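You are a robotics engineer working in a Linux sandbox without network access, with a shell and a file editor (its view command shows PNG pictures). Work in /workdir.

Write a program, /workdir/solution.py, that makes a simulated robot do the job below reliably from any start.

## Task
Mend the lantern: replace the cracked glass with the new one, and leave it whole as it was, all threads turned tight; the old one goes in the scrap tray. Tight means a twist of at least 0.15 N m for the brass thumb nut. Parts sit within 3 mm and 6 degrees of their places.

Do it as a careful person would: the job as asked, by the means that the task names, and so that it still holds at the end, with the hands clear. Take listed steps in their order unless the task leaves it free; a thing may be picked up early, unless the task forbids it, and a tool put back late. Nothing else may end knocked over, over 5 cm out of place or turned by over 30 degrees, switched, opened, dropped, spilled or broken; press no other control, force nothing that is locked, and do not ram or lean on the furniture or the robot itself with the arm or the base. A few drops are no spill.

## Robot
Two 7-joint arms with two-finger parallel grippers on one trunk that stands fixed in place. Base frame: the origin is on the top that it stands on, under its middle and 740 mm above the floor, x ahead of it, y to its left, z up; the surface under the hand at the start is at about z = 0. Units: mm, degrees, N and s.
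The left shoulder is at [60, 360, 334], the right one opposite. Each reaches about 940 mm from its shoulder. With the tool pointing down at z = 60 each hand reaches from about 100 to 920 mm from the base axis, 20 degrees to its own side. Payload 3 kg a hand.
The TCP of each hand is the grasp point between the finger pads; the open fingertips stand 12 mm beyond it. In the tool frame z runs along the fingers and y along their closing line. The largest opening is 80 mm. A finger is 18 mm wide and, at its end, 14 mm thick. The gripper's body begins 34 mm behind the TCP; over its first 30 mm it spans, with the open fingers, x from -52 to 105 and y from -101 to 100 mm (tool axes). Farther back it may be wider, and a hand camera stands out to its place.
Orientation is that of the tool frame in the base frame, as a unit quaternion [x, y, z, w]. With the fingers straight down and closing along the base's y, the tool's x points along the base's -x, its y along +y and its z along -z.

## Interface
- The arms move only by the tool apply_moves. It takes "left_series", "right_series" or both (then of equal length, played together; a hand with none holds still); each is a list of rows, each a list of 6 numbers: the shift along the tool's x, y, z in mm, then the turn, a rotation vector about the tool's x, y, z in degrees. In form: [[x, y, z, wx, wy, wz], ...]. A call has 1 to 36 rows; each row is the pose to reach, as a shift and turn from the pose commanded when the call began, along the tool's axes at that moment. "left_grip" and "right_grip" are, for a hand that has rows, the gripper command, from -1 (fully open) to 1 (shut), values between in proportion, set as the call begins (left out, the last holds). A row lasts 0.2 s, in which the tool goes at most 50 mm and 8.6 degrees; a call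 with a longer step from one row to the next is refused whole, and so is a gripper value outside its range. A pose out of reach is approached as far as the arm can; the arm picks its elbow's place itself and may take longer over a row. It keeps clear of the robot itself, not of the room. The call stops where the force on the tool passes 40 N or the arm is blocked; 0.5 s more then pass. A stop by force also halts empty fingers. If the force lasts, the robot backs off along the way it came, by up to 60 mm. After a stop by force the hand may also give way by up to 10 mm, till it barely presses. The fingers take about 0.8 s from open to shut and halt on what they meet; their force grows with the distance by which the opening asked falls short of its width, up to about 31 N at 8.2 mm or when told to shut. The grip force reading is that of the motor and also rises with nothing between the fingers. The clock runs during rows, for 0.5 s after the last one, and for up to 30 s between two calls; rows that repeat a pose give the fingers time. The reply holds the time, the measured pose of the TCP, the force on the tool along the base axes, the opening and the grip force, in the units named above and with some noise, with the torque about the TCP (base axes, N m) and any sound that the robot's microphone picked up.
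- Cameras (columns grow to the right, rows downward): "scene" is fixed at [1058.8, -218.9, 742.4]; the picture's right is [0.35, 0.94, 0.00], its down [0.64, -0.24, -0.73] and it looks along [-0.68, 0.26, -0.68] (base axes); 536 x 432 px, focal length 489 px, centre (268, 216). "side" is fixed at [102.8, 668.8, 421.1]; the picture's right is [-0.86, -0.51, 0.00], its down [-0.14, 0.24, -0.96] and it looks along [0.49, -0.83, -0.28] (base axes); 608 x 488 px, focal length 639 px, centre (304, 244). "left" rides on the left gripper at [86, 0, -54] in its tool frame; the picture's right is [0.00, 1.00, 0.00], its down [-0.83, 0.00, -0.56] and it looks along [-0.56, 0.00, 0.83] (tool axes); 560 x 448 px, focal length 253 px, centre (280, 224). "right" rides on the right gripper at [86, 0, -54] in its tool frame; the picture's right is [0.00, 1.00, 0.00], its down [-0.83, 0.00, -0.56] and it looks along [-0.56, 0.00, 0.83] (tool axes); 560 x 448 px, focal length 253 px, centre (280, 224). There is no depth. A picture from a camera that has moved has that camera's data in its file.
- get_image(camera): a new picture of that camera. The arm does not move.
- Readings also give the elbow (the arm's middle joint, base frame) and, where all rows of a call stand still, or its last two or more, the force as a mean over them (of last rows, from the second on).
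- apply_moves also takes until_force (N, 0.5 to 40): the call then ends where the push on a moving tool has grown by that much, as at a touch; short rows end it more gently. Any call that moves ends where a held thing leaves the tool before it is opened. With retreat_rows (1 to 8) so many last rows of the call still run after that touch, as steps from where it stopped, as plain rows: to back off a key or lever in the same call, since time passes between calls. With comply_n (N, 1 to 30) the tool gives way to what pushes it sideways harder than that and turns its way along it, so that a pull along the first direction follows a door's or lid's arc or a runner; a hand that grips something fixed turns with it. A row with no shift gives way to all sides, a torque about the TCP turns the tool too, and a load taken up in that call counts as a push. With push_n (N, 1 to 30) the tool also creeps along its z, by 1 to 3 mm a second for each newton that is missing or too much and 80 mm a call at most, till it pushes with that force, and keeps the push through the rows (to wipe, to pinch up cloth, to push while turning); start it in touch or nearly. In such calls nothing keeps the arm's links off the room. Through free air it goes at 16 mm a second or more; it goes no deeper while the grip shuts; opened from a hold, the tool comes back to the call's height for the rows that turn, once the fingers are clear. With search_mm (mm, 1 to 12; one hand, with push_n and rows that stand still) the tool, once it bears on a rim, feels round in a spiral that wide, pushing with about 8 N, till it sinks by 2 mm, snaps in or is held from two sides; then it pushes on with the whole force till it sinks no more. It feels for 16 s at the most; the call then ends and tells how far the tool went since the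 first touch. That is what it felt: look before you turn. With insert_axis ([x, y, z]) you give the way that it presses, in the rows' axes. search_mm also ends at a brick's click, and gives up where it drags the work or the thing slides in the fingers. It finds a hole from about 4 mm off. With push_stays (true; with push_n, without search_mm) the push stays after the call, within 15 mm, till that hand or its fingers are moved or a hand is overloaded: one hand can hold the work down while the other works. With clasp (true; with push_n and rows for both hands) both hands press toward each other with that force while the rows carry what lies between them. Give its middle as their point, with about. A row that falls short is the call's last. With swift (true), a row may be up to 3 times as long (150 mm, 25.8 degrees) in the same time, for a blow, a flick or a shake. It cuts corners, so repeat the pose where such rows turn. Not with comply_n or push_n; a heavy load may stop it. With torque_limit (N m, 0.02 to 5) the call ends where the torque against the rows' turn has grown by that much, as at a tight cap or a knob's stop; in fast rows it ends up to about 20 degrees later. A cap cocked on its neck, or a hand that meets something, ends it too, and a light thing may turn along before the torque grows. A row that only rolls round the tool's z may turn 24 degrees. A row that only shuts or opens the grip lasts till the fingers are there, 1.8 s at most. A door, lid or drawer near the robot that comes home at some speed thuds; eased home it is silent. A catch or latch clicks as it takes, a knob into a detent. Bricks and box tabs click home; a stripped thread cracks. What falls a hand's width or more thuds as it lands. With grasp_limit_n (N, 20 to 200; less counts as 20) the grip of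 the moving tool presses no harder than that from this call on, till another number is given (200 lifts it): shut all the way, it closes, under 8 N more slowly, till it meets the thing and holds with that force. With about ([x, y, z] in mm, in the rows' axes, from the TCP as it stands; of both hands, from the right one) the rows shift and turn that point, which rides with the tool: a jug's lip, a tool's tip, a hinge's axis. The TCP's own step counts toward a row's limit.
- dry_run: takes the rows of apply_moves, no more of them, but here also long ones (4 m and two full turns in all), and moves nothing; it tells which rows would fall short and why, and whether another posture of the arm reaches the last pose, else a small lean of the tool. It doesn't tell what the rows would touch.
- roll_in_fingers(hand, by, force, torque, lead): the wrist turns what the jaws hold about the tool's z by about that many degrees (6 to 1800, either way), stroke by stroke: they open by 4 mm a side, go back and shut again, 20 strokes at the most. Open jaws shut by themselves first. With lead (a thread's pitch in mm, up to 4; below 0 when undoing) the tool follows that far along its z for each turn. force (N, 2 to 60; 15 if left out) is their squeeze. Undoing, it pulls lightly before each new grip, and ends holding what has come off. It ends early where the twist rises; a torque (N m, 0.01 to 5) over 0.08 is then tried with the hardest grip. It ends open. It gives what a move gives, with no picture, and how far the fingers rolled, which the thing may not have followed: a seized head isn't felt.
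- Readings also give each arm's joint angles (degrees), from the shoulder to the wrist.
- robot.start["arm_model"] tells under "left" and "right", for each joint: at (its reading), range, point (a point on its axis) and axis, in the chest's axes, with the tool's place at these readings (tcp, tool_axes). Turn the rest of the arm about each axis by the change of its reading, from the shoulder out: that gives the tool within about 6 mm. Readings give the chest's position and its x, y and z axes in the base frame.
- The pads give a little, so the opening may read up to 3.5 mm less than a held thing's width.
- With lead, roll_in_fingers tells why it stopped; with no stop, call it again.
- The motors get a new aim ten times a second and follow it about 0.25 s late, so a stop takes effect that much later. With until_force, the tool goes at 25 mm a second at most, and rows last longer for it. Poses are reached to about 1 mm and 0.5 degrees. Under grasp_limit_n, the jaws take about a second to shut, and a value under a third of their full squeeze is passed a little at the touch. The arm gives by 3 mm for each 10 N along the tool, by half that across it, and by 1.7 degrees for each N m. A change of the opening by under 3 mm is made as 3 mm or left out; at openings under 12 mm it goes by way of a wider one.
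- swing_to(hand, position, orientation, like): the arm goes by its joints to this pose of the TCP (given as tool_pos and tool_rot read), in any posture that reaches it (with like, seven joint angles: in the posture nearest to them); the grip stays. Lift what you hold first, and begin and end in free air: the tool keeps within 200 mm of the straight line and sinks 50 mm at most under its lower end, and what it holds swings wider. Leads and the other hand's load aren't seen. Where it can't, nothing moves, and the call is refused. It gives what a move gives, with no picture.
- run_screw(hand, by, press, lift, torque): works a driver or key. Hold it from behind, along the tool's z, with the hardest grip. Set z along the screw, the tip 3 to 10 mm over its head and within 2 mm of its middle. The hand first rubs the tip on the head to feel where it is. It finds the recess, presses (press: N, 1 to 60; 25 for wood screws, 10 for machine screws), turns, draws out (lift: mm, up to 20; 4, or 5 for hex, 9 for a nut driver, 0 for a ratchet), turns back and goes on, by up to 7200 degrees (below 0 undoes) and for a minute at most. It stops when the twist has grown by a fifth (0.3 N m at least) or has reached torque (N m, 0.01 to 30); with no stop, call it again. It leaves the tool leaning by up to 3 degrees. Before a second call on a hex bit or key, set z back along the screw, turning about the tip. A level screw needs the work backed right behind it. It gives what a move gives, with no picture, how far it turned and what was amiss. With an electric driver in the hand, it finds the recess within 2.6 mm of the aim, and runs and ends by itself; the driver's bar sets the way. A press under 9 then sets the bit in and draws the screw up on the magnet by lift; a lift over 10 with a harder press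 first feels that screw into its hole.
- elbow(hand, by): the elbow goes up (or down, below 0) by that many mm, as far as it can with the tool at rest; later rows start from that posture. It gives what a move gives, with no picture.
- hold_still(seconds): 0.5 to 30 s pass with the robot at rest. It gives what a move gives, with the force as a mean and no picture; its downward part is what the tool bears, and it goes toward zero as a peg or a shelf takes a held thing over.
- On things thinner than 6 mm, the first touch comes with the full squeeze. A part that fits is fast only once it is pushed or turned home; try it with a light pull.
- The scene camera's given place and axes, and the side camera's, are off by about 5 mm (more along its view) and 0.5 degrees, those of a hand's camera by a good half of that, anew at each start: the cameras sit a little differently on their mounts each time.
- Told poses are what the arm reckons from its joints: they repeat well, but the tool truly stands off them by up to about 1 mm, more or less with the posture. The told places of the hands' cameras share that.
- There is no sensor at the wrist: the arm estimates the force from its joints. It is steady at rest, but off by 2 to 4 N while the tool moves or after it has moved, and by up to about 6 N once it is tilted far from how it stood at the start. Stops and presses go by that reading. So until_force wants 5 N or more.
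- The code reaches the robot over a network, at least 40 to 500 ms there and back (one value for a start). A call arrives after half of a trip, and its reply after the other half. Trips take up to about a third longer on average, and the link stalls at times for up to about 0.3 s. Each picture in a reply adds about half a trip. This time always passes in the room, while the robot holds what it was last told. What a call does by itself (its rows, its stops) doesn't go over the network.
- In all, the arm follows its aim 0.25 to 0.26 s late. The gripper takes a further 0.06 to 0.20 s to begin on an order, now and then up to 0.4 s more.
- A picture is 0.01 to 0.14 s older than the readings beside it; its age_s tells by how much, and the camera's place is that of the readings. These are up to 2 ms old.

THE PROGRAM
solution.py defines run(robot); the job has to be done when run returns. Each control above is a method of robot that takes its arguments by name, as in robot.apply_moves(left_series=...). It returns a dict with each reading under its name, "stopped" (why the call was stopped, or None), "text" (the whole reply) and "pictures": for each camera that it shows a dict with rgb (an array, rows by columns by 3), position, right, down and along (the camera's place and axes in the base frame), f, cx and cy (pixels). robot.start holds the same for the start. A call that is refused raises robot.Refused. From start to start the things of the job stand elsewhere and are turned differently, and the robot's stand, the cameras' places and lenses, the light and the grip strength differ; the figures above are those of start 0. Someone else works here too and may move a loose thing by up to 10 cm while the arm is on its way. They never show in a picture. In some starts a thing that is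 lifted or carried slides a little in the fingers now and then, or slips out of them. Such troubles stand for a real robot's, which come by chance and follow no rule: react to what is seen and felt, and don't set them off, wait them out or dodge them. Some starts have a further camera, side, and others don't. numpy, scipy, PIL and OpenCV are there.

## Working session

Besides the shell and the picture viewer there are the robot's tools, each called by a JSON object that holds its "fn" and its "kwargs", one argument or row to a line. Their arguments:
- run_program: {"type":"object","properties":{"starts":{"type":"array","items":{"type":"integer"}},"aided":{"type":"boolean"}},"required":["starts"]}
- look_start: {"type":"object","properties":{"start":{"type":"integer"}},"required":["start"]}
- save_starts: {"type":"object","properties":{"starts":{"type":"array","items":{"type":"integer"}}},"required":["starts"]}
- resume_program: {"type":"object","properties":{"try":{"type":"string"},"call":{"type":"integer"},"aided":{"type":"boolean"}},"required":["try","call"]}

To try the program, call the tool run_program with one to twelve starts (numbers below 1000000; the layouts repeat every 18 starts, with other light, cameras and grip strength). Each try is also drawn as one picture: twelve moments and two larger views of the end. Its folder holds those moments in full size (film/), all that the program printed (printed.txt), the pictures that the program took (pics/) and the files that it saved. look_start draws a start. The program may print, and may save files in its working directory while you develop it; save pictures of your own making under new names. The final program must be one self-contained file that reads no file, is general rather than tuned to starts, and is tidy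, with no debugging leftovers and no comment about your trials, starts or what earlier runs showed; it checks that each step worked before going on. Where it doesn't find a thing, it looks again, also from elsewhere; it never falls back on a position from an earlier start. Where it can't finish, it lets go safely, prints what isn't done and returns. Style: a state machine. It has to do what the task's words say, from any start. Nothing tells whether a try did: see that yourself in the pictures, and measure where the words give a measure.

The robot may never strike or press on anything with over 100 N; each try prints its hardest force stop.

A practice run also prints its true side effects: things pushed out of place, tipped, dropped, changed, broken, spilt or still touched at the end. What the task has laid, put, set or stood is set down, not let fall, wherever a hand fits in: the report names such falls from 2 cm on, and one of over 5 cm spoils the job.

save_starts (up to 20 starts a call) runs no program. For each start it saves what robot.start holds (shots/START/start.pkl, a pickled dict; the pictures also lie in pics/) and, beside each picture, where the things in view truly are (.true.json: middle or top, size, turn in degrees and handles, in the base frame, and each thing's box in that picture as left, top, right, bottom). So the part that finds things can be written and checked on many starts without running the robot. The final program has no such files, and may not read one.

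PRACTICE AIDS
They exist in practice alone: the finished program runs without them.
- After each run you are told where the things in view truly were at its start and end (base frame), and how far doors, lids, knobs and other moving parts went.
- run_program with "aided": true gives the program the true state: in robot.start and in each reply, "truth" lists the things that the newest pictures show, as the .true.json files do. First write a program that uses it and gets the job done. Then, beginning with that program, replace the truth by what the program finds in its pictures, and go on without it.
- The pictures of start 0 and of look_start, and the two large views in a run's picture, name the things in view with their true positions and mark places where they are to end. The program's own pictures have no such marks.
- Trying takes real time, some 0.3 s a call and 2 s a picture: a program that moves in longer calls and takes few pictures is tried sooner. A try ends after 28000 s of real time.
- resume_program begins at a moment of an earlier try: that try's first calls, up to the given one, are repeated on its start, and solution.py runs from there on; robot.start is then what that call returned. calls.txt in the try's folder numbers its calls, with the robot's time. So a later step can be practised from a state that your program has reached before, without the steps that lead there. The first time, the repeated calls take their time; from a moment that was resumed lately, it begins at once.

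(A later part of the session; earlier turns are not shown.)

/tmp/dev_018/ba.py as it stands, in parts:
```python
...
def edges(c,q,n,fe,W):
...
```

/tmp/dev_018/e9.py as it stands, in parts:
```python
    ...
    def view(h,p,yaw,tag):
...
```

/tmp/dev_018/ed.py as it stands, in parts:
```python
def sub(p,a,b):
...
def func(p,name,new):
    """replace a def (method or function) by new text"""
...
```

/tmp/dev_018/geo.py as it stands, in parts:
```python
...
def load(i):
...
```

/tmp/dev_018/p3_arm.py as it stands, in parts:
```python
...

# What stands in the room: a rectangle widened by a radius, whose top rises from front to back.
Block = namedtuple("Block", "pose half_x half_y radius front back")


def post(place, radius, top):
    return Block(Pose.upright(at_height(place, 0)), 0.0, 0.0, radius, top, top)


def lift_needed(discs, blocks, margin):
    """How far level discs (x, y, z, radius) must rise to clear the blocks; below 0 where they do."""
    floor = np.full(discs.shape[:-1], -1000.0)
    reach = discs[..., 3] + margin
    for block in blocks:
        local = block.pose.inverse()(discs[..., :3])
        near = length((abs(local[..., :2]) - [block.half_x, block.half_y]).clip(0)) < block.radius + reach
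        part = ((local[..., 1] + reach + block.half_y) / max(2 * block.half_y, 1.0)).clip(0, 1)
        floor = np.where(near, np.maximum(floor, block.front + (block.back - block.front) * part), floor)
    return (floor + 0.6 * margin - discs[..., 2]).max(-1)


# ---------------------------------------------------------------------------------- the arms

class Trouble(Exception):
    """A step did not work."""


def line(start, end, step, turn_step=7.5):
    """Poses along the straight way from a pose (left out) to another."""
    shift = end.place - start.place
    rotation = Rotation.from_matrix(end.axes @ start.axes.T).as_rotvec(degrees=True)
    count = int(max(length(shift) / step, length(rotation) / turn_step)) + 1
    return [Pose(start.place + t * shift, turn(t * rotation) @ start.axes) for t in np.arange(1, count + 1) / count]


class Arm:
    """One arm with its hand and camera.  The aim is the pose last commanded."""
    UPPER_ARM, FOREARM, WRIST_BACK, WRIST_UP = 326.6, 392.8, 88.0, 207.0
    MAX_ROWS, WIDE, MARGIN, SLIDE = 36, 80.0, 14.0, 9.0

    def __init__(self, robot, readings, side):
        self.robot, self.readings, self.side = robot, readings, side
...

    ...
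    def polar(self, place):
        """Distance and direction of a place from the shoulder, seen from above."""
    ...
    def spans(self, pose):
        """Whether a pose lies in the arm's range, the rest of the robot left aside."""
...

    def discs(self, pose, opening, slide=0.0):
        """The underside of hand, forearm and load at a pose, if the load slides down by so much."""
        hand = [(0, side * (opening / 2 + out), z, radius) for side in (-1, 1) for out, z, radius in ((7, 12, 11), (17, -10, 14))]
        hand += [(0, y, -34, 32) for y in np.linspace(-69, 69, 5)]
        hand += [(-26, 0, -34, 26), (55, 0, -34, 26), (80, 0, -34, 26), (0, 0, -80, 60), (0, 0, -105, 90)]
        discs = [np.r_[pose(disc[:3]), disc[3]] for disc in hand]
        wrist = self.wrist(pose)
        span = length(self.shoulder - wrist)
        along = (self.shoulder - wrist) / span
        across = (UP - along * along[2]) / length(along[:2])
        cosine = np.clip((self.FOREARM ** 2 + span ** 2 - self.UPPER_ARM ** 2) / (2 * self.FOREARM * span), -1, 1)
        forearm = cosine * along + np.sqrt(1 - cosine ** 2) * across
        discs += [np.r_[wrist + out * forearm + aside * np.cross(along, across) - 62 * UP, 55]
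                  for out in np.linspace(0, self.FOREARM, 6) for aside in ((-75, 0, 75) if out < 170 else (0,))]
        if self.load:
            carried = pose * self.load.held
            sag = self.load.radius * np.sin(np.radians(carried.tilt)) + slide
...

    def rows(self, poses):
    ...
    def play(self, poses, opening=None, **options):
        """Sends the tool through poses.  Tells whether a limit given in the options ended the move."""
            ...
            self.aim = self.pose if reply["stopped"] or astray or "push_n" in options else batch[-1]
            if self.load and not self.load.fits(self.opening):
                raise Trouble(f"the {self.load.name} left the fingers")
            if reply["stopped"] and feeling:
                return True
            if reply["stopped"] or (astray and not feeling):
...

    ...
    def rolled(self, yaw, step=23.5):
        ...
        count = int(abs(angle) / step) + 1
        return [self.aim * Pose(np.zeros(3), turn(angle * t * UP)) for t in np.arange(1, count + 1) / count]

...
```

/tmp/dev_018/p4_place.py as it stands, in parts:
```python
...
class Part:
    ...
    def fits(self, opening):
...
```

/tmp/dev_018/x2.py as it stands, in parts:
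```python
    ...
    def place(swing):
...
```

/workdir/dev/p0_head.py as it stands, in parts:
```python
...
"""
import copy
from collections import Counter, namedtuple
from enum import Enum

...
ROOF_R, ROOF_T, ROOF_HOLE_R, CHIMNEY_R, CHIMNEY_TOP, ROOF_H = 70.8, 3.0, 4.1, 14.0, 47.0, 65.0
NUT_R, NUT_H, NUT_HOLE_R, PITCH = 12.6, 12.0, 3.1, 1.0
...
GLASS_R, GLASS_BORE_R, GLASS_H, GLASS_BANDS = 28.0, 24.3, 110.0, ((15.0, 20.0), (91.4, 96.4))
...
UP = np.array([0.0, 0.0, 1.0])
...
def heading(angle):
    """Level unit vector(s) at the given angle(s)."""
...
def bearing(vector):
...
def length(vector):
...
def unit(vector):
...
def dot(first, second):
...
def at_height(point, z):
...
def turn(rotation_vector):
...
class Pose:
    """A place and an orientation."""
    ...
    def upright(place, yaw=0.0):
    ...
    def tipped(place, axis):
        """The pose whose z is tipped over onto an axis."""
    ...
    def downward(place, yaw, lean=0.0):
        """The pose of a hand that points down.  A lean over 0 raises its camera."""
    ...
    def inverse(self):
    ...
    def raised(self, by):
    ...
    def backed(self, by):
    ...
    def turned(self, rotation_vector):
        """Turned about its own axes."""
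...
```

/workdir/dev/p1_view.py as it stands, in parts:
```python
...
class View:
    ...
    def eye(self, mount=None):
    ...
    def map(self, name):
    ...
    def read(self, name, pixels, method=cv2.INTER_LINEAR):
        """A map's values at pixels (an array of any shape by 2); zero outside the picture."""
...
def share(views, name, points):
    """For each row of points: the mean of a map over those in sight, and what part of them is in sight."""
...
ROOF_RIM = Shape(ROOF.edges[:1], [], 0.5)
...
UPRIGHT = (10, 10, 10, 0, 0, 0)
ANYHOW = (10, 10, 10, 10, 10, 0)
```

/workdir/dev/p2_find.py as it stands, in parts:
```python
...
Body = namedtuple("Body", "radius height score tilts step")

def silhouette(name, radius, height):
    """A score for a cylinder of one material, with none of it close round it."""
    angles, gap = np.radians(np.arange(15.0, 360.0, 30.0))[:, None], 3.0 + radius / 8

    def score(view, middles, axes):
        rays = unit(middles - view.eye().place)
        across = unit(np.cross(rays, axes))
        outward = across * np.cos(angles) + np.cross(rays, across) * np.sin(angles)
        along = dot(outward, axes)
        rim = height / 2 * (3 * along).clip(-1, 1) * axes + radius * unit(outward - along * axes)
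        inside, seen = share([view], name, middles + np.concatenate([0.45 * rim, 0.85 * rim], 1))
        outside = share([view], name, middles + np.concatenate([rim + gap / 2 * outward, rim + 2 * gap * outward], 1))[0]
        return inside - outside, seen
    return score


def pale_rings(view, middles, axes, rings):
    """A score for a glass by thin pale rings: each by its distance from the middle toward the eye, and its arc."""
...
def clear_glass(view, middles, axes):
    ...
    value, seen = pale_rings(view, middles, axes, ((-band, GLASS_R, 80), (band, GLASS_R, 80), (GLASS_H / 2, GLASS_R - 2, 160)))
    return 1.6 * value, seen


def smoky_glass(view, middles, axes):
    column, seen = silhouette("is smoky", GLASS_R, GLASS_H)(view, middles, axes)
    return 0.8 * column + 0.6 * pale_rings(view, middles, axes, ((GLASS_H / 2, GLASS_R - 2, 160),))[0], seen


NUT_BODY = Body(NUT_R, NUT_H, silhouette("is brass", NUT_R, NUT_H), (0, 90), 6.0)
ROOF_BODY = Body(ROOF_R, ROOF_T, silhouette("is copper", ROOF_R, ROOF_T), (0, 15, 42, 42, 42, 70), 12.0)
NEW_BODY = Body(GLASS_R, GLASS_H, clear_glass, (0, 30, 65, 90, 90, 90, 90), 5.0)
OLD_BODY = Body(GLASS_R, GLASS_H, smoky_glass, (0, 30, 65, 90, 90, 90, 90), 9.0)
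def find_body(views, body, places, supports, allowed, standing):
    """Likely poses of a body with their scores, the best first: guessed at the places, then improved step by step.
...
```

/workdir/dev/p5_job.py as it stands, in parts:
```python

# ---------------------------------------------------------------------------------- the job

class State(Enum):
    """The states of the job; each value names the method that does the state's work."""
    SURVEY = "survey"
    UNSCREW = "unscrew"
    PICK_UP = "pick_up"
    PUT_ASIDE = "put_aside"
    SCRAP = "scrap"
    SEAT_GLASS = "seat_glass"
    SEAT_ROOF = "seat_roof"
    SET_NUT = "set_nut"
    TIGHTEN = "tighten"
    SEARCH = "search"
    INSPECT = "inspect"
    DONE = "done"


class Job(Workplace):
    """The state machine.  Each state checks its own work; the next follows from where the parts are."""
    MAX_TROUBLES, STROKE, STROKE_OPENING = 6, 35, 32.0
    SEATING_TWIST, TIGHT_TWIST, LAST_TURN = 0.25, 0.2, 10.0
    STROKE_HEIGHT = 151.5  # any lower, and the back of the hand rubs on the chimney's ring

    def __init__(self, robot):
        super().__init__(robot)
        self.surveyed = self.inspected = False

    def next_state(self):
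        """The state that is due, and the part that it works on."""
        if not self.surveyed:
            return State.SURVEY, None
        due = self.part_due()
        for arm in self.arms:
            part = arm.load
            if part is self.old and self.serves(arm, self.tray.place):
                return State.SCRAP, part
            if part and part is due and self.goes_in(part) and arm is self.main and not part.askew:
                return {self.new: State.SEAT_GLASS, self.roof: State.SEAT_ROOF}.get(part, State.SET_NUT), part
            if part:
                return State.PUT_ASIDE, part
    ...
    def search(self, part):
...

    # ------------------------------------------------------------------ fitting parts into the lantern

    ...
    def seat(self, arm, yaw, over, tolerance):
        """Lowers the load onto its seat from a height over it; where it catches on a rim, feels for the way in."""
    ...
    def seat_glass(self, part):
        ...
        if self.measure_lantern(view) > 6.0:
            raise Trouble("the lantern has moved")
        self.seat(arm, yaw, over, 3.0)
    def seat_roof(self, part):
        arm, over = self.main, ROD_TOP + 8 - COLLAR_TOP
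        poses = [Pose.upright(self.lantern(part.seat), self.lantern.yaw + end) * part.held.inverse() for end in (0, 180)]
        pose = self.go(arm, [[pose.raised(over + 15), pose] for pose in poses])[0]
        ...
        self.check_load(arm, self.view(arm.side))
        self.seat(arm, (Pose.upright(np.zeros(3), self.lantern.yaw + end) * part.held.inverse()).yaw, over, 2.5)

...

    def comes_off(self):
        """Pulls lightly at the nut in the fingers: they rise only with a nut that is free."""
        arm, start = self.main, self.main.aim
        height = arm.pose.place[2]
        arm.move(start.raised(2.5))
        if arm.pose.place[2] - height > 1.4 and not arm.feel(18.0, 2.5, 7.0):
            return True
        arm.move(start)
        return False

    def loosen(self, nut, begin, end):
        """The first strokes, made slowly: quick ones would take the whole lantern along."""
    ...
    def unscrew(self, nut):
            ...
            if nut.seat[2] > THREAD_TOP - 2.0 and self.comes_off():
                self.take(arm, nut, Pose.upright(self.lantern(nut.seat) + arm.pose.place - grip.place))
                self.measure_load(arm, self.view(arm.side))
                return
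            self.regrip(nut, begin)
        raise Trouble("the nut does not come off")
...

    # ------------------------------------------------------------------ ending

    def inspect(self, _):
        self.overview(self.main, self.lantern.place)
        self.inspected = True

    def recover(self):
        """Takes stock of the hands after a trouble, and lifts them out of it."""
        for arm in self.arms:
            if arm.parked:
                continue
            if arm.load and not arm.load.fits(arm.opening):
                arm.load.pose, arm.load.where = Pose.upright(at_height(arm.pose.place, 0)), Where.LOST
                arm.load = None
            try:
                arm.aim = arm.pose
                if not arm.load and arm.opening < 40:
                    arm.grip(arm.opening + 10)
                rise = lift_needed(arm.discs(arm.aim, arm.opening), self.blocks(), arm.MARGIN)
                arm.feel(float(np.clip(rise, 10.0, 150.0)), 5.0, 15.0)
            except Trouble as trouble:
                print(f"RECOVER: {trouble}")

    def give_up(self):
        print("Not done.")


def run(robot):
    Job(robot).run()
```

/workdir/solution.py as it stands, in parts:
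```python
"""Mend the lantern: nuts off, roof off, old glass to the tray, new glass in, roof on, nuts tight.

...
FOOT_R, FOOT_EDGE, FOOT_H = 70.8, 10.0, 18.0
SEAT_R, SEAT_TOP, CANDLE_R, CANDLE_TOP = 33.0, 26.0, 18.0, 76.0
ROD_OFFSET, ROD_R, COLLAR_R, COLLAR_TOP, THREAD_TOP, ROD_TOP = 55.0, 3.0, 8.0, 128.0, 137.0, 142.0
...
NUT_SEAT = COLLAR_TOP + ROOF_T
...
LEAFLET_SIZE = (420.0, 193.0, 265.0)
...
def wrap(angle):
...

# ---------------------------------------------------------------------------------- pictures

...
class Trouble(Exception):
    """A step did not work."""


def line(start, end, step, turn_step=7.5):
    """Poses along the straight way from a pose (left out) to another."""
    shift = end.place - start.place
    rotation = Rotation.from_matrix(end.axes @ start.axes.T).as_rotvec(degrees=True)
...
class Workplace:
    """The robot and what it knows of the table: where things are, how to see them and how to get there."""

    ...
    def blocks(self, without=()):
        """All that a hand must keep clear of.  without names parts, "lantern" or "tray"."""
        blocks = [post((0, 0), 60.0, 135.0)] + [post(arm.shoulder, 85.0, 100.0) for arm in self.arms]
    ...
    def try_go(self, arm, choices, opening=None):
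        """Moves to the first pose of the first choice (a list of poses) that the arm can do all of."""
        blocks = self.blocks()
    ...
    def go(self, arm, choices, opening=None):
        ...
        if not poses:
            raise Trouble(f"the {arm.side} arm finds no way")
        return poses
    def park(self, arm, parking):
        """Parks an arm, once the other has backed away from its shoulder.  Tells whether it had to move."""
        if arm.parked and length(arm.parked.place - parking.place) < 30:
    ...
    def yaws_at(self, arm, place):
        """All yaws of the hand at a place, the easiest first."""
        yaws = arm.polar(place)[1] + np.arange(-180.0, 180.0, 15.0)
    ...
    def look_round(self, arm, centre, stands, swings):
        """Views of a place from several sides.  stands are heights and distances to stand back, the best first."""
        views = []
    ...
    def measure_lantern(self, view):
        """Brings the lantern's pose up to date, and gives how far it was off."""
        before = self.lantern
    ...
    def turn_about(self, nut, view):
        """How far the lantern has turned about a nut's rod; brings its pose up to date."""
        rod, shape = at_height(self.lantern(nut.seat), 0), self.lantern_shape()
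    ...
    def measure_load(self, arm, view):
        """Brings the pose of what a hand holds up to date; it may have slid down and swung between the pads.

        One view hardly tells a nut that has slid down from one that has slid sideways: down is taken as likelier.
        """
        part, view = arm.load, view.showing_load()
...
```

```bash
cd /workdir; cat > /tmp/e.py <<'EOF'
exec(open('dev/ed.py').read())
sub('0','import copy\n','import copy\nimport re\n')
# ---- p2: paper round a thing speaks against it
sub('2','''def silhouette(name, radius, height):
    """A score for a cylinder of one material, with none of it close round it."""
    angles, gap = np.radians(np.arange(15.0, 360.0, 30.0))[:, None], 3.0 + radius / 8

    def score(view, middles, axes):
        rays = unit(middles - view.eye().place)
        across = unit(np.cross(rays, axes))
        outward = across * np.cos(angles) + np.cross(rays, across) * np.sin(angles)
        along = dot(outward, axes)
        rim = height / 2 * (3 * along).clip(-1, 1) * axes + radius * unit(outward - along * axes)
        inside, seen = share([view], name, middles + np.concatenate([0.45 * rim, 0.85 * rim], 1))
        outside = share([view], name, middles + np.concatenate([rim + gap / 2 * outward, rim + 2 * gap * outward], 1))[0]
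        return inside - outside, seen
    return score
''','''def silhouette(view, middles, axes, radius, height):
    """Points inside the outlines of cylinders, and points close round them."""
    angles, gap = np.radians(np.arange(15.0, 360.0, 30.0))[:, None], 3.0 + radius / 8
    rays = unit(middles - view.eye().place)
    across = unit(np.cross(rays, axes))
    outward = across * np.cos(angles) + np.cross(rays, across) * np.sin(angles)
    along = dot(outward, axes)
    rim = height / 2 * (3 * along).clip(-1, 1) * axes + radius * unit(outward - along * axes)
    return (middles + np.concatenate([0.45 * rim, 0.85 * rim], 1),
            middles + np.concatenate([rim + gap / 2 * outward, rim + 2 * gap * outward], 1))


def metal_body(name, radius, height, tilts, step):
    """A body of one metal.  Paper round it speaks for a mere picture of it on the leaflet."""
    def score(view, middles, axes):
        inside, outside = silhouette(view, middles, axes, radius, height)
        value, seen = share([view], name, inside)
        return value - share([view], name, outside)[0] - 0.6 * share([view], "is paper", outside)[0], seen
    return Body(radius, height, score, tilts, step)
''')
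sub('2','''    return 1.6 * value, seen
''','''    paper = share([view], "is paper", silhouette(view, middles, axes, GLASS_R, GLASS_H)[1][:, 12:])[0]
    return 1.8 * value * (1 - 0.8 * paper), seen
''')
sub('2','''    column, seen = silhouette("is smoky", GLASS_R, GLASS_H)(view, middles, axes)
    return 0.8 * column + 0.6 * pale_rings(view, middles, axes, ((GLASS_H / 2, GLASS_R - 2, 160),))[0], seen
''','''    inside, outside = silhouette(view, middles, axes, GLASS_R, GLASS_H)
    value, seen = share([view], "is smoky", inside)
    lip = pale_rings(view, middles, axes, ((GLASS_H / 2, GLASS_R - 2, 160),))[0]
    return 0.8 * (value - share([view], "is smoky", outside)[0]) + 0.6 * lip, seen
''')
sub('2','''NUT_BODY = Body(NUT_R, NUT_H, silhouette("is brass", NUT_R, NUT_H), (0, 90), 6.0)
ROOF_BODY = Body(ROOF_R, ROOF_T, silhouette("is copper", ROOF_R, ROOF_T), (0, 15, 42, 42, 42, 70), 12.0)
''','''NUT_BODY = metal_body("is brass", NUT_R, NUT_H, (0, 90), 6.0)
ROOF_BODY = metal_body("is copper", ROOF_R, ROOF_T, (0, 15, 42, 42, 42, 70), 12.0)
''')
# ---- p3
s=open('dev/p3_arm.py').read()
a=s.index('# What stands in the room'); b=s.index('# ---------------------------------------------------------------------------------- the arms')
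s=s[:a]+'''# What stands in the room: a rectangle widened by a radius, whose top rises from front to back.
Block = namedtuple("Block", "pose half_x half_y radius front back bottom", defaults=[0.0])


def post(place, radius, top, bottom=0.0):
    return Block(Pose.upright(at_height(place, 0)), 0.0, 0.0, radius, top, top, bottom)


def wall(start, end, radius, top):
    return Block(Pose.upright(at_height((start + end) / 2, 0), bearing(end - start)), length(end - start) / 2, 0.0, radius, top, top)


def level_discs(places, radius):
    return np.c_[places, np.full(len(places), radius)][:, None]


def lowered(pose, discs):
    """Discs (x, y, z, radius) that lie across a pose's z, as level ones that reach as low."""
    sag = discs[:, 3:] * np.sin(np.radians(pose.tilt))
    return np.c_[pose(discs[:, :3]) - sag * UP, discs[:, 3]]


def lift_needed(discs, blocks, margin, under=False):
    """How far level discs must rise to clear the blocks; below 0 where they do.  With under, they may pass beneath."""
    floor = np.full(discs.shape[:-1], -1000.0)
    reach = discs[..., 3] + margin
    for block in blocks:
        local = block.pose.inverse()(discs[..., :3])
        near = length((abs(local[..., :2]) - [block.half_x, block.half_y]).clip(0)) < block.radius + reach
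        if under:
            near &= discs[..., 2] + 35.0 > block.bottom
        part = ((local[..., 1] + reach + block.half_y) / max(2 * block.half_y, 1.0)).clip(0, 1)
        floor = np.where(near, np.maximum(floor, block.front + (block.back - block.front) * part), floor)
    return (floor + 0.6 * margin - discs[..., 2]).max(-1)


# The hand as discs in the tool's frame: body, back, camera and wrist.
HAND = np.array([(x, y, -34, 18) for x in (-14, 14) for y in np.linspace(-84, 84, 8)]
                + [(-36, -10, -41, 16), (-36, 10, -41, 16), (48, 0, -34, 22), (68, 0, -34, 22), (85, 0, -34, 22), (80, 0, -70, 26)]
                + [(x, y, z, 26) for x in (-22, 22) for y in (-76, -25, 25, 76) for z in (-75, -120)] + [(0, 0, -165, 50)], float)


def fingers(opening):
    return np.array([(0, side * (opening / 2 + out), z, radius)
                     for side in (-1, 1) for out, z, radius in ((7, 12, 11), (17, -10, 14))])


def off_table(pose, opening):
    return lowered(pose, fingers(opening))[:, 2].min() > 1.5 and lowered(pose, HAND)[:, 2].min() > 8.0


'''+s[b:]
open('dev/p3_arm.py','w').write(s)
sub('3','''    MAX_ROWS, WIDE, MARGIN, SLIDE = 36, 80.0, 14.0, 9.0
''','''    MAX_ROWS, WIDE, MARGIN, SLIDE = 36, 80.0, 14.0, 9.0
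    DETOURS = ((0, 0), (-90, 0), (90, 0), (0, -90), (0, 90), (-180, 0), (0, -180), (0, 180))
''')
func('3','discs','''
    def discs(self, pose, opening, slide=0.0):
        """The underside of hand, forearm and load at a pose, if the load slides down by so much."""
        wrist = self.wrist(pose)
        span = length(self.shoulder - wrist)
        along = (self.shoulder - wrist) / span
        across = (UP - along * along[2]) / length(along[:2])
        cosine = np.clip((self.FOREARM ** 2 + span ** 2 - self.UPPER_ARM ** 2) / (2 * self.FOREARM * span), -1, 1)
        forearm, sideways = cosine * along + np.sqrt(1 - cosine ** 2) * across, np.cross(along, across)
        limb = [wrist + out * forearm + aside * sideways - 62 * UP
                for out in np.linspace(0, self.FOREARM, 6) for aside in ((-75, 0, 75) if out < 170 else (0,))]
        discs = [lowered(pose, np.r_[fingers(opening), HAND]), level_discs(limb, 55.0)[:, 0]]
        if self.load:
            discs.append(lowered((pose * self.load.held).raised(-slide), self.load.discs))
        return np.concatenate(discs)
''')
func('3','can','''
    def reaches(self, poses):
        """How many of the poses, one after the other, the robot itself finds in reach and clear of its body."""
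        try:
            text = self.robot.dry_run(**{f"{self.side}_series": self.rows(poses)})["text"]
        except self.robot.Refused:
            return 0
        short = re.search(r"fall short: row (\\d+)", text)
        return len(poses) if "every row is in reach" in text else int(short[1]) - 1 if short else 0
''')
sub('3','''            if self.load and not self.load.fits(self.opening):
                raise Trouble(f"the {self.load.name} left the fingers")
            if reply["stopped"] and feeling:
''','''            slipped = "left the tool" in str(reply["stopped"])
            if self.load and (slipped or not self.load.fits(self.opening)):
                part, self.load = self.load, None
                part.lose(self.pose.place)
                raise Trouble(f"the {part.name} left the fingers")
            if reply["stopped"] and feeling and not slipped:
''')
func('3','feel','''
    def feel_to(self, goal, step, force):
        """Moves to a pose unless it meets something, and tells whether it did."""
        return self.play(line(self.aim, goal, step), until_force=force)

    def feel(self, rise, step, force):
        return self.feel_to(self.aim.raised(rise), step, force)
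''')
sub('3','''        return [self.aim * Pose(np.zeros(3), turn(angle * t * UP)) for t in np.arange(1, count + 1) / count]''','''        return [self.aim.turned(angle * t * UP) for t in np.arange(1, count + 1) / count]''')
func('3','route','''
    def route(self, goal, blocks, opening, detour, rolling):
        """Poses from the aim to a goal: round the shoulder, and over the blocks with a margin.

        The detour goes outward and sideways; rolling is the stretch of the way in which the hand rolls.
        A load is carried no higher than it has to be; an empty hand stays up till it is there.
        """
        start, step = self.aim, 24.0 if self.load else 36.0
        (r0, a0), (r1, a1) = self.polar(start.place), self.polar(goal.place)
        roll = self.outward * (self.roll(goal) - self.roll(start))
        leans = [Rotation.from_matrix(Pose.downward(p.place, p.yaw).axes.T @ p.axes).as_rotvec(degrees=True)
                 for p in (start, goal)]
        way = np.hypot(abs(r1 - r0) + np.pi * abs(detour[0]), np.radians(abs(a1 - a0)) * max(r0, r1) + np.pi * abs(detour[1]))
        t = np.linspace(0, 1, int(max(way / step, (abs(a1 - a0 + roll) + length(leans[1] - leans[0])) / 8.0)) + 2)
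        radii = r0 + t * (r1 - r0) + detour[0] * np.sin(np.pi * t)
        angles = a0 + t * (a1 - a0) + np.degrees(detour[1] / max(r0, r1)) * np.sin(np.pi * t)
        yaws = start.yaw + angles - a0 + roll * np.interp(t, rolling, (0, 1))
        z = (min if self.load else max)(start.place[2], goal.place[2])
        poses = [Pose.downward(at_height(self.shoulder + radius * heading(angle), z), yaw).turned(lean)
                 for radius, angle, yaw, lean in zip(radii, angles, yaws, np.linspace(*leans, len(t)))]
        discs = np.array([self.discs(pose, opening, self.SLIDE) for pose in poses])
        lifts = np.maximum(lift_needed(discs, blocks, self.MARGIN), 8.0 - discs[..., 2].min(-1))
        lifts = ndimage.maximum_filter1d(lifts.clip(0), 3)
        lifts = np.minimum(np.maximum.accumulate(lifts), np.maximum.accumulate(lifts[::-1])[::-1])
        path = [start]
        for pose in [pose.raised(lift) for pose, lift in zip(poses, lifts)] + [goal]:
            rise = pose.place[2] - path[-1].place[2]
            if abs(rise) > 10.0:
                corner = path[-1].raised(rise) if rise > 0 else pose.raised(-rise)
                path += line(path[-1], corner, 1.3 * step, 8.3) + [corner]
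            path += line(path[-1], pose, 1.3 * step, 8.3)
        return path[1:] + [goal]
''')
func('3','plan','''
    def plan(self, poses, blocks, opening, cost):
        """The cheapest way to the first of some poses from which the others can be reached too, or None."""
        if not all(self.spans(pose) for pose in poses):
            return None
        far = length(poses[0].place[:2] - self.aim.place[:2]) > 80
        even = [(detour, (0, 1)) for detour in self.DETOURS[:None if far else 1]]
        uneven = [(detour, rolling) for detour in self.DETOURS[:5] for rolling in ((0, 0.5), (0.5, 1))]
        for ways in (even, uneven):
            paths = [self.route(poses[0], blocks, opening, *way) for way in ways]
            for path in sorted((path for path in paths if all(map(self.spans, path[2:]))), key=cost)[:4]:
                chosen = np.unique(np.linspace(0, len(path) - 1, self.MAX_ROWS - len(poses)).round().astype(int))
                reached = self.reaches([path[i] for i in chosen] + poses)
                if reached >= len(chosen) - 2:
                    return path if reached == len(chosen) + len(poses) else None
        return None
''')
EOF
python3 /tmp/e.py && python3 dev/t3.py 2>&1 | cut -c1-170
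```

```text
7_start0 glass [233.  79.  55.] 0 | [233.3  77.9  55. ] t0 s0.53 e1 | [ 155.6 -143.5   55. ] t0 s0.15 e236 | [ 298.  -204.8   55. ] t0 s0.14 e291 0.9s
7_start1 glass [400. 156.  55.] 0 | [401.3 156.5  55. ] t0 s0.40 e1 | [207.7  -6.3  55. ] t0 s0.15 e252 | [132.9 -74.8  55. ] t0 s0.15 e353 0.9s
_start11 glass [106. 143.  55.] 0 | [106.  141.2  55. ] t0 s0.41 e2 | [ 81.5 190.4  55. ] t0 s0.17 e53 | [186.9 -90.3  55. ] t0 s0.16 e247 0.9s
_start13 glass [343.  17.  55.] 0 | [342.9  15.7  55. ] t0 s0.46 e1 | [ 227.8 -217.9   55. ] t0 s0.19 e262 | [ 250.6 -242.2   55. ] t0 s0.14 e275 0.9s
_start16 glass [363.  68.  55.] 0 | [361.5  67.3  55. ] t0 s0.44 e2 | [189.9  -1.   55. ] t0 s0.17 e186 | [282.3 -96.4  55. ] t0 s0.14 e183 1.0s
7_start2 glass [354. 132.  55.] 0 | [355.7 132.7  55. ] t0 s0.54 e2 | [305.3 -76.6  55. ] t0 s0.19 e214 | [202.3   6.3  55. ] t0 s0.17 e197 0.9s
7_start3 glass [506. 138.  55.] 0 | [505.3 137.5  55. ] t0 s0.30 e1 | [ 323.9 -203.8   55. ] t0 s0.19 e387 | [ 195.7 -152.8   55. ] t0 s0.17 e425 0.8s
7_start4 glass [306.  70.  55.] 0 | [305.   68.5  55. ] t0 s0.52 e2 | [ 390.9 -175.9   55. ] t0 s0.17 e260 | [329.1 -65.2  55. ] t0 s0.13 e137 0.9s
7_start5 glass [314.  68.  55.] 0 | [315.1  66.8  55. ] t0 s0.33 e2 | [ 110.7 -123.4   55. ] t0 s0.17 e279 | [71.8  3.8 55. ] t0 s0.15 e251 0.9s
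7_start7 glass [ 23. 198.  55.] 0 | [ 23.2 198.6  55. ] t0 s0.27 e1 | [403.5 233.8  55. ] t0 s0.26 e382 | [427.6 192.4  55. ] t0 s0.23 e405 0.6s
glass [479. 117.  31.] 90 | [479.1 116.7  29.4] t90 s0.61 e0 | [430.3  56.5  31.2] t89 s0.34 e78 | [531.8 180.3  45.7] t69 s0.30 e82 1.7s
brass thumb nut [588. -44.   6.] 0 | [554.2  44.6   7. ] t5 s0.97 e0 | [585.2 -44.6   9.6] t18 s0.63 e3 0.3s
lantern roof [436. 142.  33.] 0 | [428.1 138.6  16.8] t13 s0.71 e9 0.4s
cracked glass [ 505. -188.   59.] 0 | [ 520.  -207.3   41.5] t77 s0.55 e24 | [ 224.9 -185.    50.5] t66 s0.54 e280 | [362.8 -57.2  28.6] t89 s0.51 e193 0.7s
lantern roof [556. -13.  26.] 138 | [565.5 -32.7  45.8] t37 s0.96 e22 0.4s
cracked glass [ 459. -107.   73.] 0 | [ 357.1 -298.8   58.2] t72 s0.54 e217 | [ 430.3 -122.4   33. ] t85 s0.49 e33 | [ 430.8 -131.1   66.7] t29 s0.44 e37 0.7s
glass [343.  17.  55.] 0 | [343.4  15.7  55.8] t1 s0.49 e1 | [327.2  37.9  64.5] t37 s0.37 e26 | [ 273.2 -179.2   53.4] t65 s0.33 e208 1.6s
```

```bash
cd /workdir; cat > dev/p4_place.py <<'EOF'


# ---------------------------------------------------------------------------------- the parts

class Where(Enum):
    """On the table a part stands upright; astray it lies anyhow, or on something."""
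    LANTERN, HAND, TABLE, TRAY, ASTRAY, LOST = range(6)


class Part:
    """A loose part.  tiers are its radii up to given heights over its body; grip is the TCP's height over its underside.

    held is its pose in the tool's frame, and span its width between the pads.  It is askew when it needs
    a new grip before it can be fitted.
    """

    def __init__(self, name, shape, body, tiers, seat, grip, width, opening):
        self.name, self.shape, self.body, self.seat = name, shape, body, np.array(seat, float)
        tiers = [(body.radius, z) for z in np.linspace(0, body.height, 2 + int(body.height / 35))] + tiers
        self.discs = np.array([(0, 0, z, radius) for radius, z in tiers])
        self.radius, self.height = body.radius, tiers[-1][1]
        self.grip, self.width, self.span, self.opening = grip, width, width, opening
        self.where, self.pose, self.held, self.askew, self.tight = Where.LANTERN, None, None, False, False

    def fits(self, opening):
        return abs(opening - self.span) < 4.5

    def lose(self, place):
        self.where, self.pose, self.span = Where.LOST, Pose.upright(at_height(place, 0)), self.width

    def middle(self, pose):
        return pose(self.body.height / 2 * UP)

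    def flipped(self, pose):
        """The pose with the body in the same place, but the other way up."""
        return pose.backed(-self.body.height).turned((180, 0, 0))

    def blocks(self, pose):
        lows, highs = lowered(pose, self.discs), lowered(pose, self.discs * (1, 1, 1, -1))
        return [post(low, low[3], high[2], lows[:, 2].min()) for low, high in zip(lows, highs)]

    def clouds(self, pose):
        return [pose(np.r_[ring(radius + 2, -1, 16), ring(radius + 2, top + 1, 16)]) for _, _, top, radius in self.discs]


def make_nut(end):
    return Part("nut", NUT, NUT_BODY, [], (end * ROD_OFFSET, 0, NUT_SEAT), 15.0, 23.5, 44.0)


def make_roof():
    tiers = [(35.0, 16.0), (CHIMNEY_R, CHIMNEY_TOP), (10.0, ROOF_H)]
    return Part("roof", ROOF, ROOF_BODY, tiers, (0, 0, COLLAR_TOP), 38.0, 27.7, 60.0)


def make_glass(name, body):
    return Part(name, GLASS, body, [], (0, 0, FOOT_H), 97.0, 55.0, 80.0)


# ---------------------------------------------------------------------------------- the workplace

class Workplace:
    """The robot and what it knows of the table: where things are, how to see them and how to get there."""

    def __init__(self, robot):
        self.robot, self.readings = robot, dict(robot.start)
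        self.arms = [Arm(robot, self.readings, side) for side in ("right", "left")]
        self.fixed = {name: Camera() for name in ("scene", "side") if name in robot.start["pictures"]}
        self.main = self.arms[0]
        self.nuts, self.roof = [make_nut(1), make_nut(-1)], make_roof()
        self.old, self.new = make_glass("cracked glass", OLD_BODY), make_glass("new glass", NEW_BODY)
        self.new.where = Where.LOST
        self.parts = self.nuts + [self.roof, self.old, self.new]
        self.lantern = self.tray = self.leaflet = self.table = None

    def other(self, arm):
        return self.arms[1 - self.arms.index(arm)]

    def seat_of(self, part):
        return Pose.upright(self.lantern(part.seat), self.lantern.yaw)

    def pose_of(self, part):
        return self.seat_of(part) if part.where is Where.LANTERN else part.pose

    def blocks(self, without=()):
        """All that a hand must keep clear of.  without names parts, "lantern" or "tray"."""
        blocks = [post((0, 0), 60.0, 135.0)] + [post(arm.shoulder, 85.0, 100.0) for arm in self.arms]
        if self.leaflet:
            blocks.append(Block(self.leaflet, LEAFLET_SIZE[0] / 2, LEAFLET_SIZE[1] / 2, 12.0, 10.0, LEAFLET_SIZE[2]))
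        if self.tray and "tray" not in without:
            corners = self.tray(np.array([(-1, -1, 0), (1, -1, 0), (1, 1, 0), (-1, 1, 0)]) * (*TRAY_SIZE, 0) / 2)
            blocks += [wall(corners[i - 1], corners[i], 5.0, TRAY_H) for i in range(4)]
        if self.lantern and "lantern" not in without:
            blocks += [post(self.lantern.place, radius, top)
                       for radius, top in ((FOOT_R, FOOT_H), (SEAT_R, SEAT_TOP), (CANDLE_R, CANDLE_TOP))]
            blocks += [post(self.lantern(nut.seat), COLLAR_R, ROD_TOP) for nut in self.nuts]
        for part in self.parts:
            inside = part.where is Where.LANTERN and ("lantern" in without or not self.lantern)
            if part not in without and not inside and part.where not in (Where.HAND, Where.LOST):
                blocks += part.blocks(self.pose_of(part))
        return blocks

    def free_spots(self, part, arms, blocks):
        """Places on bare table where a part can stand, in range of the given arms: the best first, well apart.

        Good places are near the lantern, roomy, far from the table's edge and off the ways that the glasses go.
        """
        places = grid(self.lantern.place, 540.0, 12.0)
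        places = places[self.table.bare(places[:, None] + ring(part.radius + 8, 0, 12)).all(-1)]
        for arm in self.arms:
            distance = length(places - at_height(arm.shoulder, 0))
            places = places[(distance > 320) & (distance < 715) if arm in arms else distance > 270]
        discs, to_edge = level_discs(places, part.radius), self.table.edge_distance(places) - part.radius
        ends = [self.tray] + [self.new.pose] * (self.new.where is Where.TABLE)
        ways = [wall(self.lantern.place, at_height(end.place, 0), GLASS_R, 1.0) for end in ends]
        cost = (length(places - self.lantern.place) - 1.5 * to_edge.clip(0, 100) - 1.5 * to_edge.clip(0, 60)
                + 60 * (lift_needed(discs, ways, 14.0) > 0) + sum(45 * (lift_needed(discs, blocks, room) > 0) for room in (30, 50)))
        fine = (to_edge > 25) & (lift_needed(discs, blocks, 14.0) < 0)
        spots = []
        for place in places[fine][np.argsort(cost[fine])]:
            if len(spots) < 40 and all(length(place - spot) > 40 for spot in spots):
                spots.append(place)
        return spots

    # ------------------------------------------------------------------ getting there

    @staticmethod
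    def serves(arm, place):
        return arm.spans(Pose.downward(at_height(place, 100), arm.polar(place)[1])) and arm.polar(place)[0] < 750

    def arms_for(self, *places):
        """Both arms: first the one that serves the places better, the earlier ones counting more."""
        return sorted([self.main, self.other(self.main)], key=lambda arm: [not self.serves(arm, place) for place in places])

    def try_go(self, arm, choices, opening=None):
        """Moves to the first pose of the first choice (a list of poses) that the arm can do all of."""
        def cost(path):
            places = np.array([pose.place for pose in path])
            near_edge = (100 - self.table.edge_distance(places)).clip(0) / 25 if arm.load else 0
            return (1 + places[:, 2] / 150 + near_edge).sum()

        blocks = self.blocks()
        for poses in choices:
            path = arm.plan(poses, blocks, arm.opening if opening is None else opening, cost)
            if path:
                arm.play(path, opening)
                return poses
        return None

    def go(self, arm, choices, opening=None):
        """As try_go, but with the other arm making room."""
        for _ in self.making_room(arm, choices[0][0].place) if choices else ():
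            poses = self.try_go(arm, choices, opening)
            if poses:
                return poses
        raise Trouble(f"the {arm.side} arm finds no way")

    def making_room(self, arm, place):
        """Yields each time that the other arm has left a place to this one, in one way after another."""
        other = self.other(arm)
        if other.parked:
            yield
        for parking in other.parkings(place):
            if self.park(other, parking):
                yield

    def park(self, arm, parking):
        """Parks an arm, once the other has backed away from its shoulder.  Tells whether it had to move."""
        if arm.parked and length(arm.parked.place - parking.place) < 30:
            return False
        other = self.other(arm)
        if arm.polar(other.aim.place)[0] < 340:
            distance, toward = other.polar(other.aim.place)
            places = [at_height(other.shoulder + radius * heading(toward), other.aim.place[2])
                      for radius in np.arange(distance, 300, -40)]
            poses = [Pose(place, other.aim.axes) for place in places if arm.polar(place)[0] > 340]
            self.try_go(other, [[pose.raised(max(self.lift_for(other, pose), 0.0))] for pose in poses])
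        arm.park(parking)
        return True

    def lift_for(self, arm, pose):
        """How far a hand would have to rise from a pose to be well clear of everything."""
        return lift_needed(arm.discs(pose, arm.WIDE), self.blocks(), arm.MARGIN)

    def yaws_at(self, arm, place):
        """All yaws of the hand at a place, the easiest first."""
        yaws = arm.polar(place)[1] + np.arange(-180.0, 180.0, 15.0)
        return sorted(yaws, key=lambda yaw: abs(wrap(yaw - arm.aim.yaw)) + abs(arm.roll(Pose.downward(place, yaw)) + 20))

    def clear_choices(self, arm, poses, opening, distance, blocks):
        """For those poses at which the hand is clear: a pose to come from, and the pose.  The roomiest come first.

        A load comes from above, an empty hand along its fingers; either from that distance at least.
        """
        choices, everything = {22.0: [], 12.0: [], 4.0: []}, self.blocks()
        for pose in filter(arm.spans, poses):
            way = [(pose.raised if arm.load else pose.backed)(by)
                   for by in np.r_[np.linspace(0, distance, 4), distance + np.arange(20, 200, 20)]]
            discs = np.array([arm.discs(stop, opening) for stop in way])
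            margins = [margin for margin in choices if (lift_needed(discs[:4], blocks, margin, under=True) < 0).all()]
            starts = np.flatnonzero(lift_needed(discs[3:], everything, 10.0) < 0)
            if margins and len(starts):
                choices[margins[0]].append([way[3 + starts[0]], pose])
        return sum(choices.values(), [])

    # ------------------------------------------------------------------ looking

    def view(self, name):
        picture = self.robot.get_image(camera=name)["pictures"][name]
        limbs = [MAST] + [limb for arm in self.arms for limb in arm.limbs(arm.side != name)]
        for arm in self.arms:
            if arm.side == name:
                load = arm.load.clouds(arm.pose * arm.load.held) if arm.load else ()
                return View(picture, arm.camera, limbs, arm.pose, arm.opening, load)
        return View(picture, self.fixed[name], limbs)

    def look_round(self, arm, centre, stands, swings):
        """Views of a place from several sides.  stands are heights and distances to stand back, the best first."""
        views = []
        for _ in self.making_room(arm, centre):
            for swing in swings:
                yaws = arm.polar(centre)[1] + swing + np.array([0, -25, 25])
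                poses = [Pose.downward(at_height(centre, z) - back * heading(yaw), yaw) for z, back in stands for yaw in yaws]
                if self.try_go(arm, [[pose] for pose in poses if self.lift_for(arm, pose) < 0], arm.WIDE):
                    views.append(self.view(arm.side))
            if len(views) > 1:
                break
        return views

    def overview(self, arm, centre):
        return self.look_round(arm, centre, ((450, 120), (420, 220), (400, 0)), (0, -80, 80))

    def close_views(self, arm, centre, z):
        return self.look_round(arm, centre, ((z, 0), (z + 50, 0), (z + 50, 90), (z + 130, 130)), (70, 0, -70))

    def calibrate(self, arm, shape, pose, freedom, z, more_views=()):
        """Learns how a hand's camera sits on its mount, from views round a thing; gives the thing's pose, or None."""
        self.park(self.other(arm), self.other(arm).parkings(pose.place)[0])
        views = self.close_views(arm, pose.place, z)
        result = fit(views + list(more_views), shape, pose, freedom, 12.0, arm.camera) if len(views) > 1 else None
        return result.pose if result and result.good else None

    def lantern_shape(self):
        heights = [nut.seat[2] if nut.where is Where.LANTERN else None for nut in self.nuts]
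        return lantern_shape(self.roof.where is Where.LANTERN, heights, Where.LANTERN in (self.old.where, self.new.where))

    def refit_lantern(self, views, reach):
        """Brings the lantern's pose up to date, and tells whether the views show it."""
        result = fit(views, self.lantern_shape(), self.lantern, STANDING_TURNED)
        if not result.good:
            place = (find_lantern if self.roof.where is Where.LANTERN else find_foot)(views, self.lantern.place, reach)[0].place
            turns = [Pose.upright(place, self.lantern.yaw + swing) for swing in range(-48, 49, 6)]
            result = best_fit(views, self.lantern_shape(), turns, STANDING_TURNED, 12.0)
        if result.good:
            self.lantern = result.pose
        return result.good

    def measure_lantern(self, view):
        """Brings the lantern's pose up to date, and gives how far it was off."""
        before = self.lantern
        if not self.refit_lantern([view], 130.0):
            raise OutOfSight("the lantern is not where it was")
        return max(length(self.lantern(nut.seat) - before(nut.seat)) for nut in self.nuts)

    def turn_about(self, nut, view):
        """How far the lantern has turned about a nut's rod; brings its pose up to date."""
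        rod, shape = at_height(self.lantern(nut.seat), 0), self.lantern_shape()
        foot = shape._replace(edges=shape.edges[:1], enough=0.5)

        def swung(angle):
            return Pose.upright(rod, angle) * self.lantern.shifted(-rod)
        result = fit([view], foot, self.lantern, STANDING)
        if not result.good:
            result = best_fit([view], foot, [swung(angle) for angle in range(-80, 81, 8)], STANDING)
        if not result.good or abs(length(result.pose.place - rod) - ROD_OFFSET) > 4.0:
            raise Trouble("the lantern has moved")
        angle = float(wrap(bearing(result.pose.place - rod) - bearing(self.lantern.place - rod)))
        self.lantern = swung(angle)
        return angle

    def find_tray(self, views, centre, reach):
        """Looks for the tray, and tells whether the views show it."""
        blocks = self.blocks(["tray", self.old])

        def allowed(places):
            return (self.table.edge_distance(places) > 0) & (lift_needed(level_discs(places, 55.0), blocks, 0.0) < 0)
        pose, score = find_tray(views, centre, reach, allowed)
        if score > 0.3:
            self.tray = pose
        return score > 0.3

    def guesses(self, part, views, centre, reach, standing=False, ruled_out=()):
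        """Where a part may be, going by some views: up to three poses with their scores, the best first."""
        blocks = self.blocks([part])
        taken = list(ruled_out) + [other.middle(self.pose_of(other)) for other in self.parts if other is not part
                                   and other.shape is part.shape and other.where not in (Where.HAND, Where.LOST)]

        def allowed(middles):
            free = lift_needed(level_discs(middles, 0.0), blocks, 0.0) < part.radius / 4
            return np.all([free] + [length(middles - place) > 0.6 * part.radius + 10 for place in taken], axis=0)
        places = grid(centre, reach, part.body.step)
        places = places[self.table.edge_distance(places) > 0]
        if not views or not len(places):
            return []
        supports = lift_needed(level_discs(places, part.radius), blocks, 0.0).clip(0, ROD_TOP)
        return [found for found in find_body(views, part.body, places, supports, allowed, standing) if found[1] > 0.15][:3]

    def match(self, part, views, pose, freedom):
        """Fits a part's outline to views, from a rough pose.  A level roof's turn is told by its holes."""
        if part is not self.roof:
            return fit(views, part.shape, pose, freedom, 7.0)
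        rim = fit(views, ROOF_RIM, pose, freedom, 16.0)
        if rim.pose.tilt > 12.0 or not rim.good:
            return rim
        turns = [rim.pose.turned(yaw * UP) for yaw in np.arange(0.0, 180.0, 7.5)]
        return best_fit(views, ROOF, turns, freedom[:5] + (20,), 6.0)

    def find_standing(self, part, views, centre, reach):
        """The pose in which views show a part standing at the centre's height, or None."""
        for guess, _ in self.guesses(part, views, centre, reach, standing=True):
            result = self.match(part, views, guess.raised(centre[2]), STANDING)
            if result.good:
                return result.pose
        return None

    def measure(self, arm, part):
        """Brings a standing part's pose up to date from where the hand is, and gives how far it was off."""
        view, before = self.view(arm.side), self.pose_of(part)
        if part.where is Where.LANTERN:
            return self.measure_lantern(view)
        result = fit([view], part.shape, before, STANDING_TURNED if part is self.roof else STANDING, 6.0)
        pose = result.pose if result.good else self.find_standing(part, [view], before.place, 130.0)
        if not pose:
            part.lose(before.place)
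            raise Trouble(f"the {part.name} does not stand where it should")
        swing = wrap(2 * (pose.yaw - before.yaw)) / 2 if part is self.roof else 0.0
        part.pose = Pose.upright(pose.place, before.yaw + swing)
        return length(pose.place - before.place)

    def examine(self, arm, part, guess):
        """Takes a close look at where a part seems to be.  Gives its pose, or None."""
        middle = part.middle(guess)
        views = self.close_views(arm, middle, middle[2] + part.radius + 120)
        if len(views) < 2:
            return None
        found = self.guesses(part, views, middle, 50.0)
        poses = [guess] + [pose for pose, _ in found + self.guesses(part, views, middle, 50.0, standing=True)[:1]]
        if part in self.nuts:
            flat = best_fit(views, NUT, [Pose.upright(part.middle(pose)).raised(-NUT_H / 2) for pose in poses], UPRIGHT)
            return flat.pose if flat.good else found[0][0] if found and found[0][1] > 0.65 else None
        if part is not self.roof:
            poses += [Pose.tipped(middle, unit(guess.axes[:, 2] + 0.18 * lean)).backed(GLASS_H / 2) for lean in ring(1, 0, 6)]
        result = max((self.match(part, views, pose, ANYHOW) for pose in poses), key=lambda result: (result.good, result.support))
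        return result.pose if result.good else None

    def note(self, part, pose):
        """Notes where a part has been found.  A roof that slants much is taken to lie on its back."""
        off_seat = pose.place - self.lantern(part.seat)
        ends = self.tray.inverse()(pose([np.zeros(3), part.height * UP]))
        part.where, part.pose = Where.ASTRAY, part.flipped(pose) if part is self.roof and pose.tilt > 30 else pose
        if part is self.old and (abs(ends[:, :2]) < np.array(TRAY_SIZE) / 2).all() and ends[:, 2].min() < TRAY_H:
            part.where = Where.TRAY
        elif pose.tilt < 3.0 and length(off_seat[:2]) < 4.0 and abs(off_seat[2]) < 3.0:
            part.where = Where.LANTERN
        elif pose.tilt < 3.0 and pose.place[2] < 2.5:
            part.where, part.pose = Where.TABLE, Pose.upright(at_height(pose.place, 0), pose.yaw)

    def measure_load(self, arm, view):
        """Brings the pose of what a hand holds up to date; it may have slid down and swung between the pads.

        One view hardly tells a nut that has slid down from one that has slid sideways: down is taken as likelier.
        """
        part, view = arm.load, view.showing_load()
        freedom = (1, 6, 6, 6, 0.5, 6) if part is self.roof else (0.5 if part in self.nuts else 6, 0.5, 6, 0, 6, 0)
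        slides = [Pose((0, 0, part.grip / 14 * down), turn((0, swing, 0))) for down in (0, 1, 2) for swing in range(-30, 31, 6)]
        result = fit([view], part.shape, view.tool * part.held, freedom, 5.0)
        if result.support < part.shape.enough + 0.2:
            other = best_fit([view], part.shape, [view.tool * slide * part.held for slide in slides], freedom, 5.0)
            result = other if other.support > result.support + 0.1 else result
        if result.good and part.held.tilt > 110:
            part.held = view.tool.inverse() * result.pose
        off_grip = length(part.held(part.grip * UP))
        part.askew = part.askew or not result.good or part.held.tilt < 175.5 or off_grip > 5.0
EOF
cat > /tmp/e.py <<'EOF'
exec(open('dev/ed.py').read())
sub('3','''    """A step did not work."""
''','''    """A step did not work."""


class OutOfSight(Trouble):
    """The lantern or the tray has to be looked for again."""
''')
s=open('dev/p5_job.py').read()
a=s.index('    # ------------------------------------------------------------------ fitting parts'); b=s.index('    # ------------------------------------------------------------------ ending')
mid=s[a:b]
head='''

# ---------------------------------------------------------------------------------- the job

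class State(Enum):
    """The states of the job; each value names the method that does the state's work."""
    SURVEY = "survey"
    LOOK_AGAIN = "look_again"
    SEARCH = "search"
    UNSCREW = "unscrew"
    PICK_UP = "pick_up"
    PUT_ASIDE = "put_aside"
    SCRAP = "scrap"
    SEAT_GLASS = "seat_glass"
    SEAT_ROOF = "seat_roof"
    SET_NUT = "set_nut"
    TIGHTEN = "tighten"
    INSPECT = "inspect"
    DONE = "done"


class Job(Workplace):
    """The state machine.  Each state checks its own work; the next follows from where the parts are."""
    MAX_TROUBLES, MAX_VISITS = 7, 20
    STROKE, STROKE_OPENING, SEATING_TWIST, TIGHT_TWIST, LAST_TURN = 35, 32.0, 0.25, 0.2, 10.0
    STROKE_HEIGHT = 151.5  # any lower, and the back of the hand rubs on the chimney's ring

    def __init__(self, robot):
        super().__init__(robot)
        self.surveyed = self.in_doubt = self.inspected = False
        self.troubles, self.visits = Counter(), Counter()

    def next_state(self):
        """The state that is due, and the part that it works on."""
        if not self.surveyed:
            return State.SURVEY, None
        due = self.part_due()
        for arm in self.arms:
            part = arm.load
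            if part and self.in_doubt:
                return State.PUT_ASIDE, part
            if part is self.old and self.serves(arm, self.tray.place):
                return State.SCRAP, part
            if part and part is due and self.goes_in(part) and arm is self.main and not part.askew:
                return {self.new: State.SEAT_GLASS, self.roof: State.SEAT_ROOF}.get(part, State.SET_NUT), part
            if part:
                return State.PUT_ASIDE, part
        if self.in_doubt:
            return State.LOOK_AGAIN, None
        for where, state in ((Where.LOST, State.SEARCH), (Where.ASTRAY, State.PICK_UP)):
            for part in self.parts:
                if part.where is where:
                    return state, part
        if due is None:
            return (State.DONE if self.inspected else State.INSPECT), None
        if due in self.nuts and due.where is Where.LANTERN:
            return (State.TIGHTEN if self.goes_in(due) else State.UNSCREW), due
        return State.PICK_UP, due

    def goes_in(self, part):
        """Whether a part's way is into the lantern, and not out of it."""
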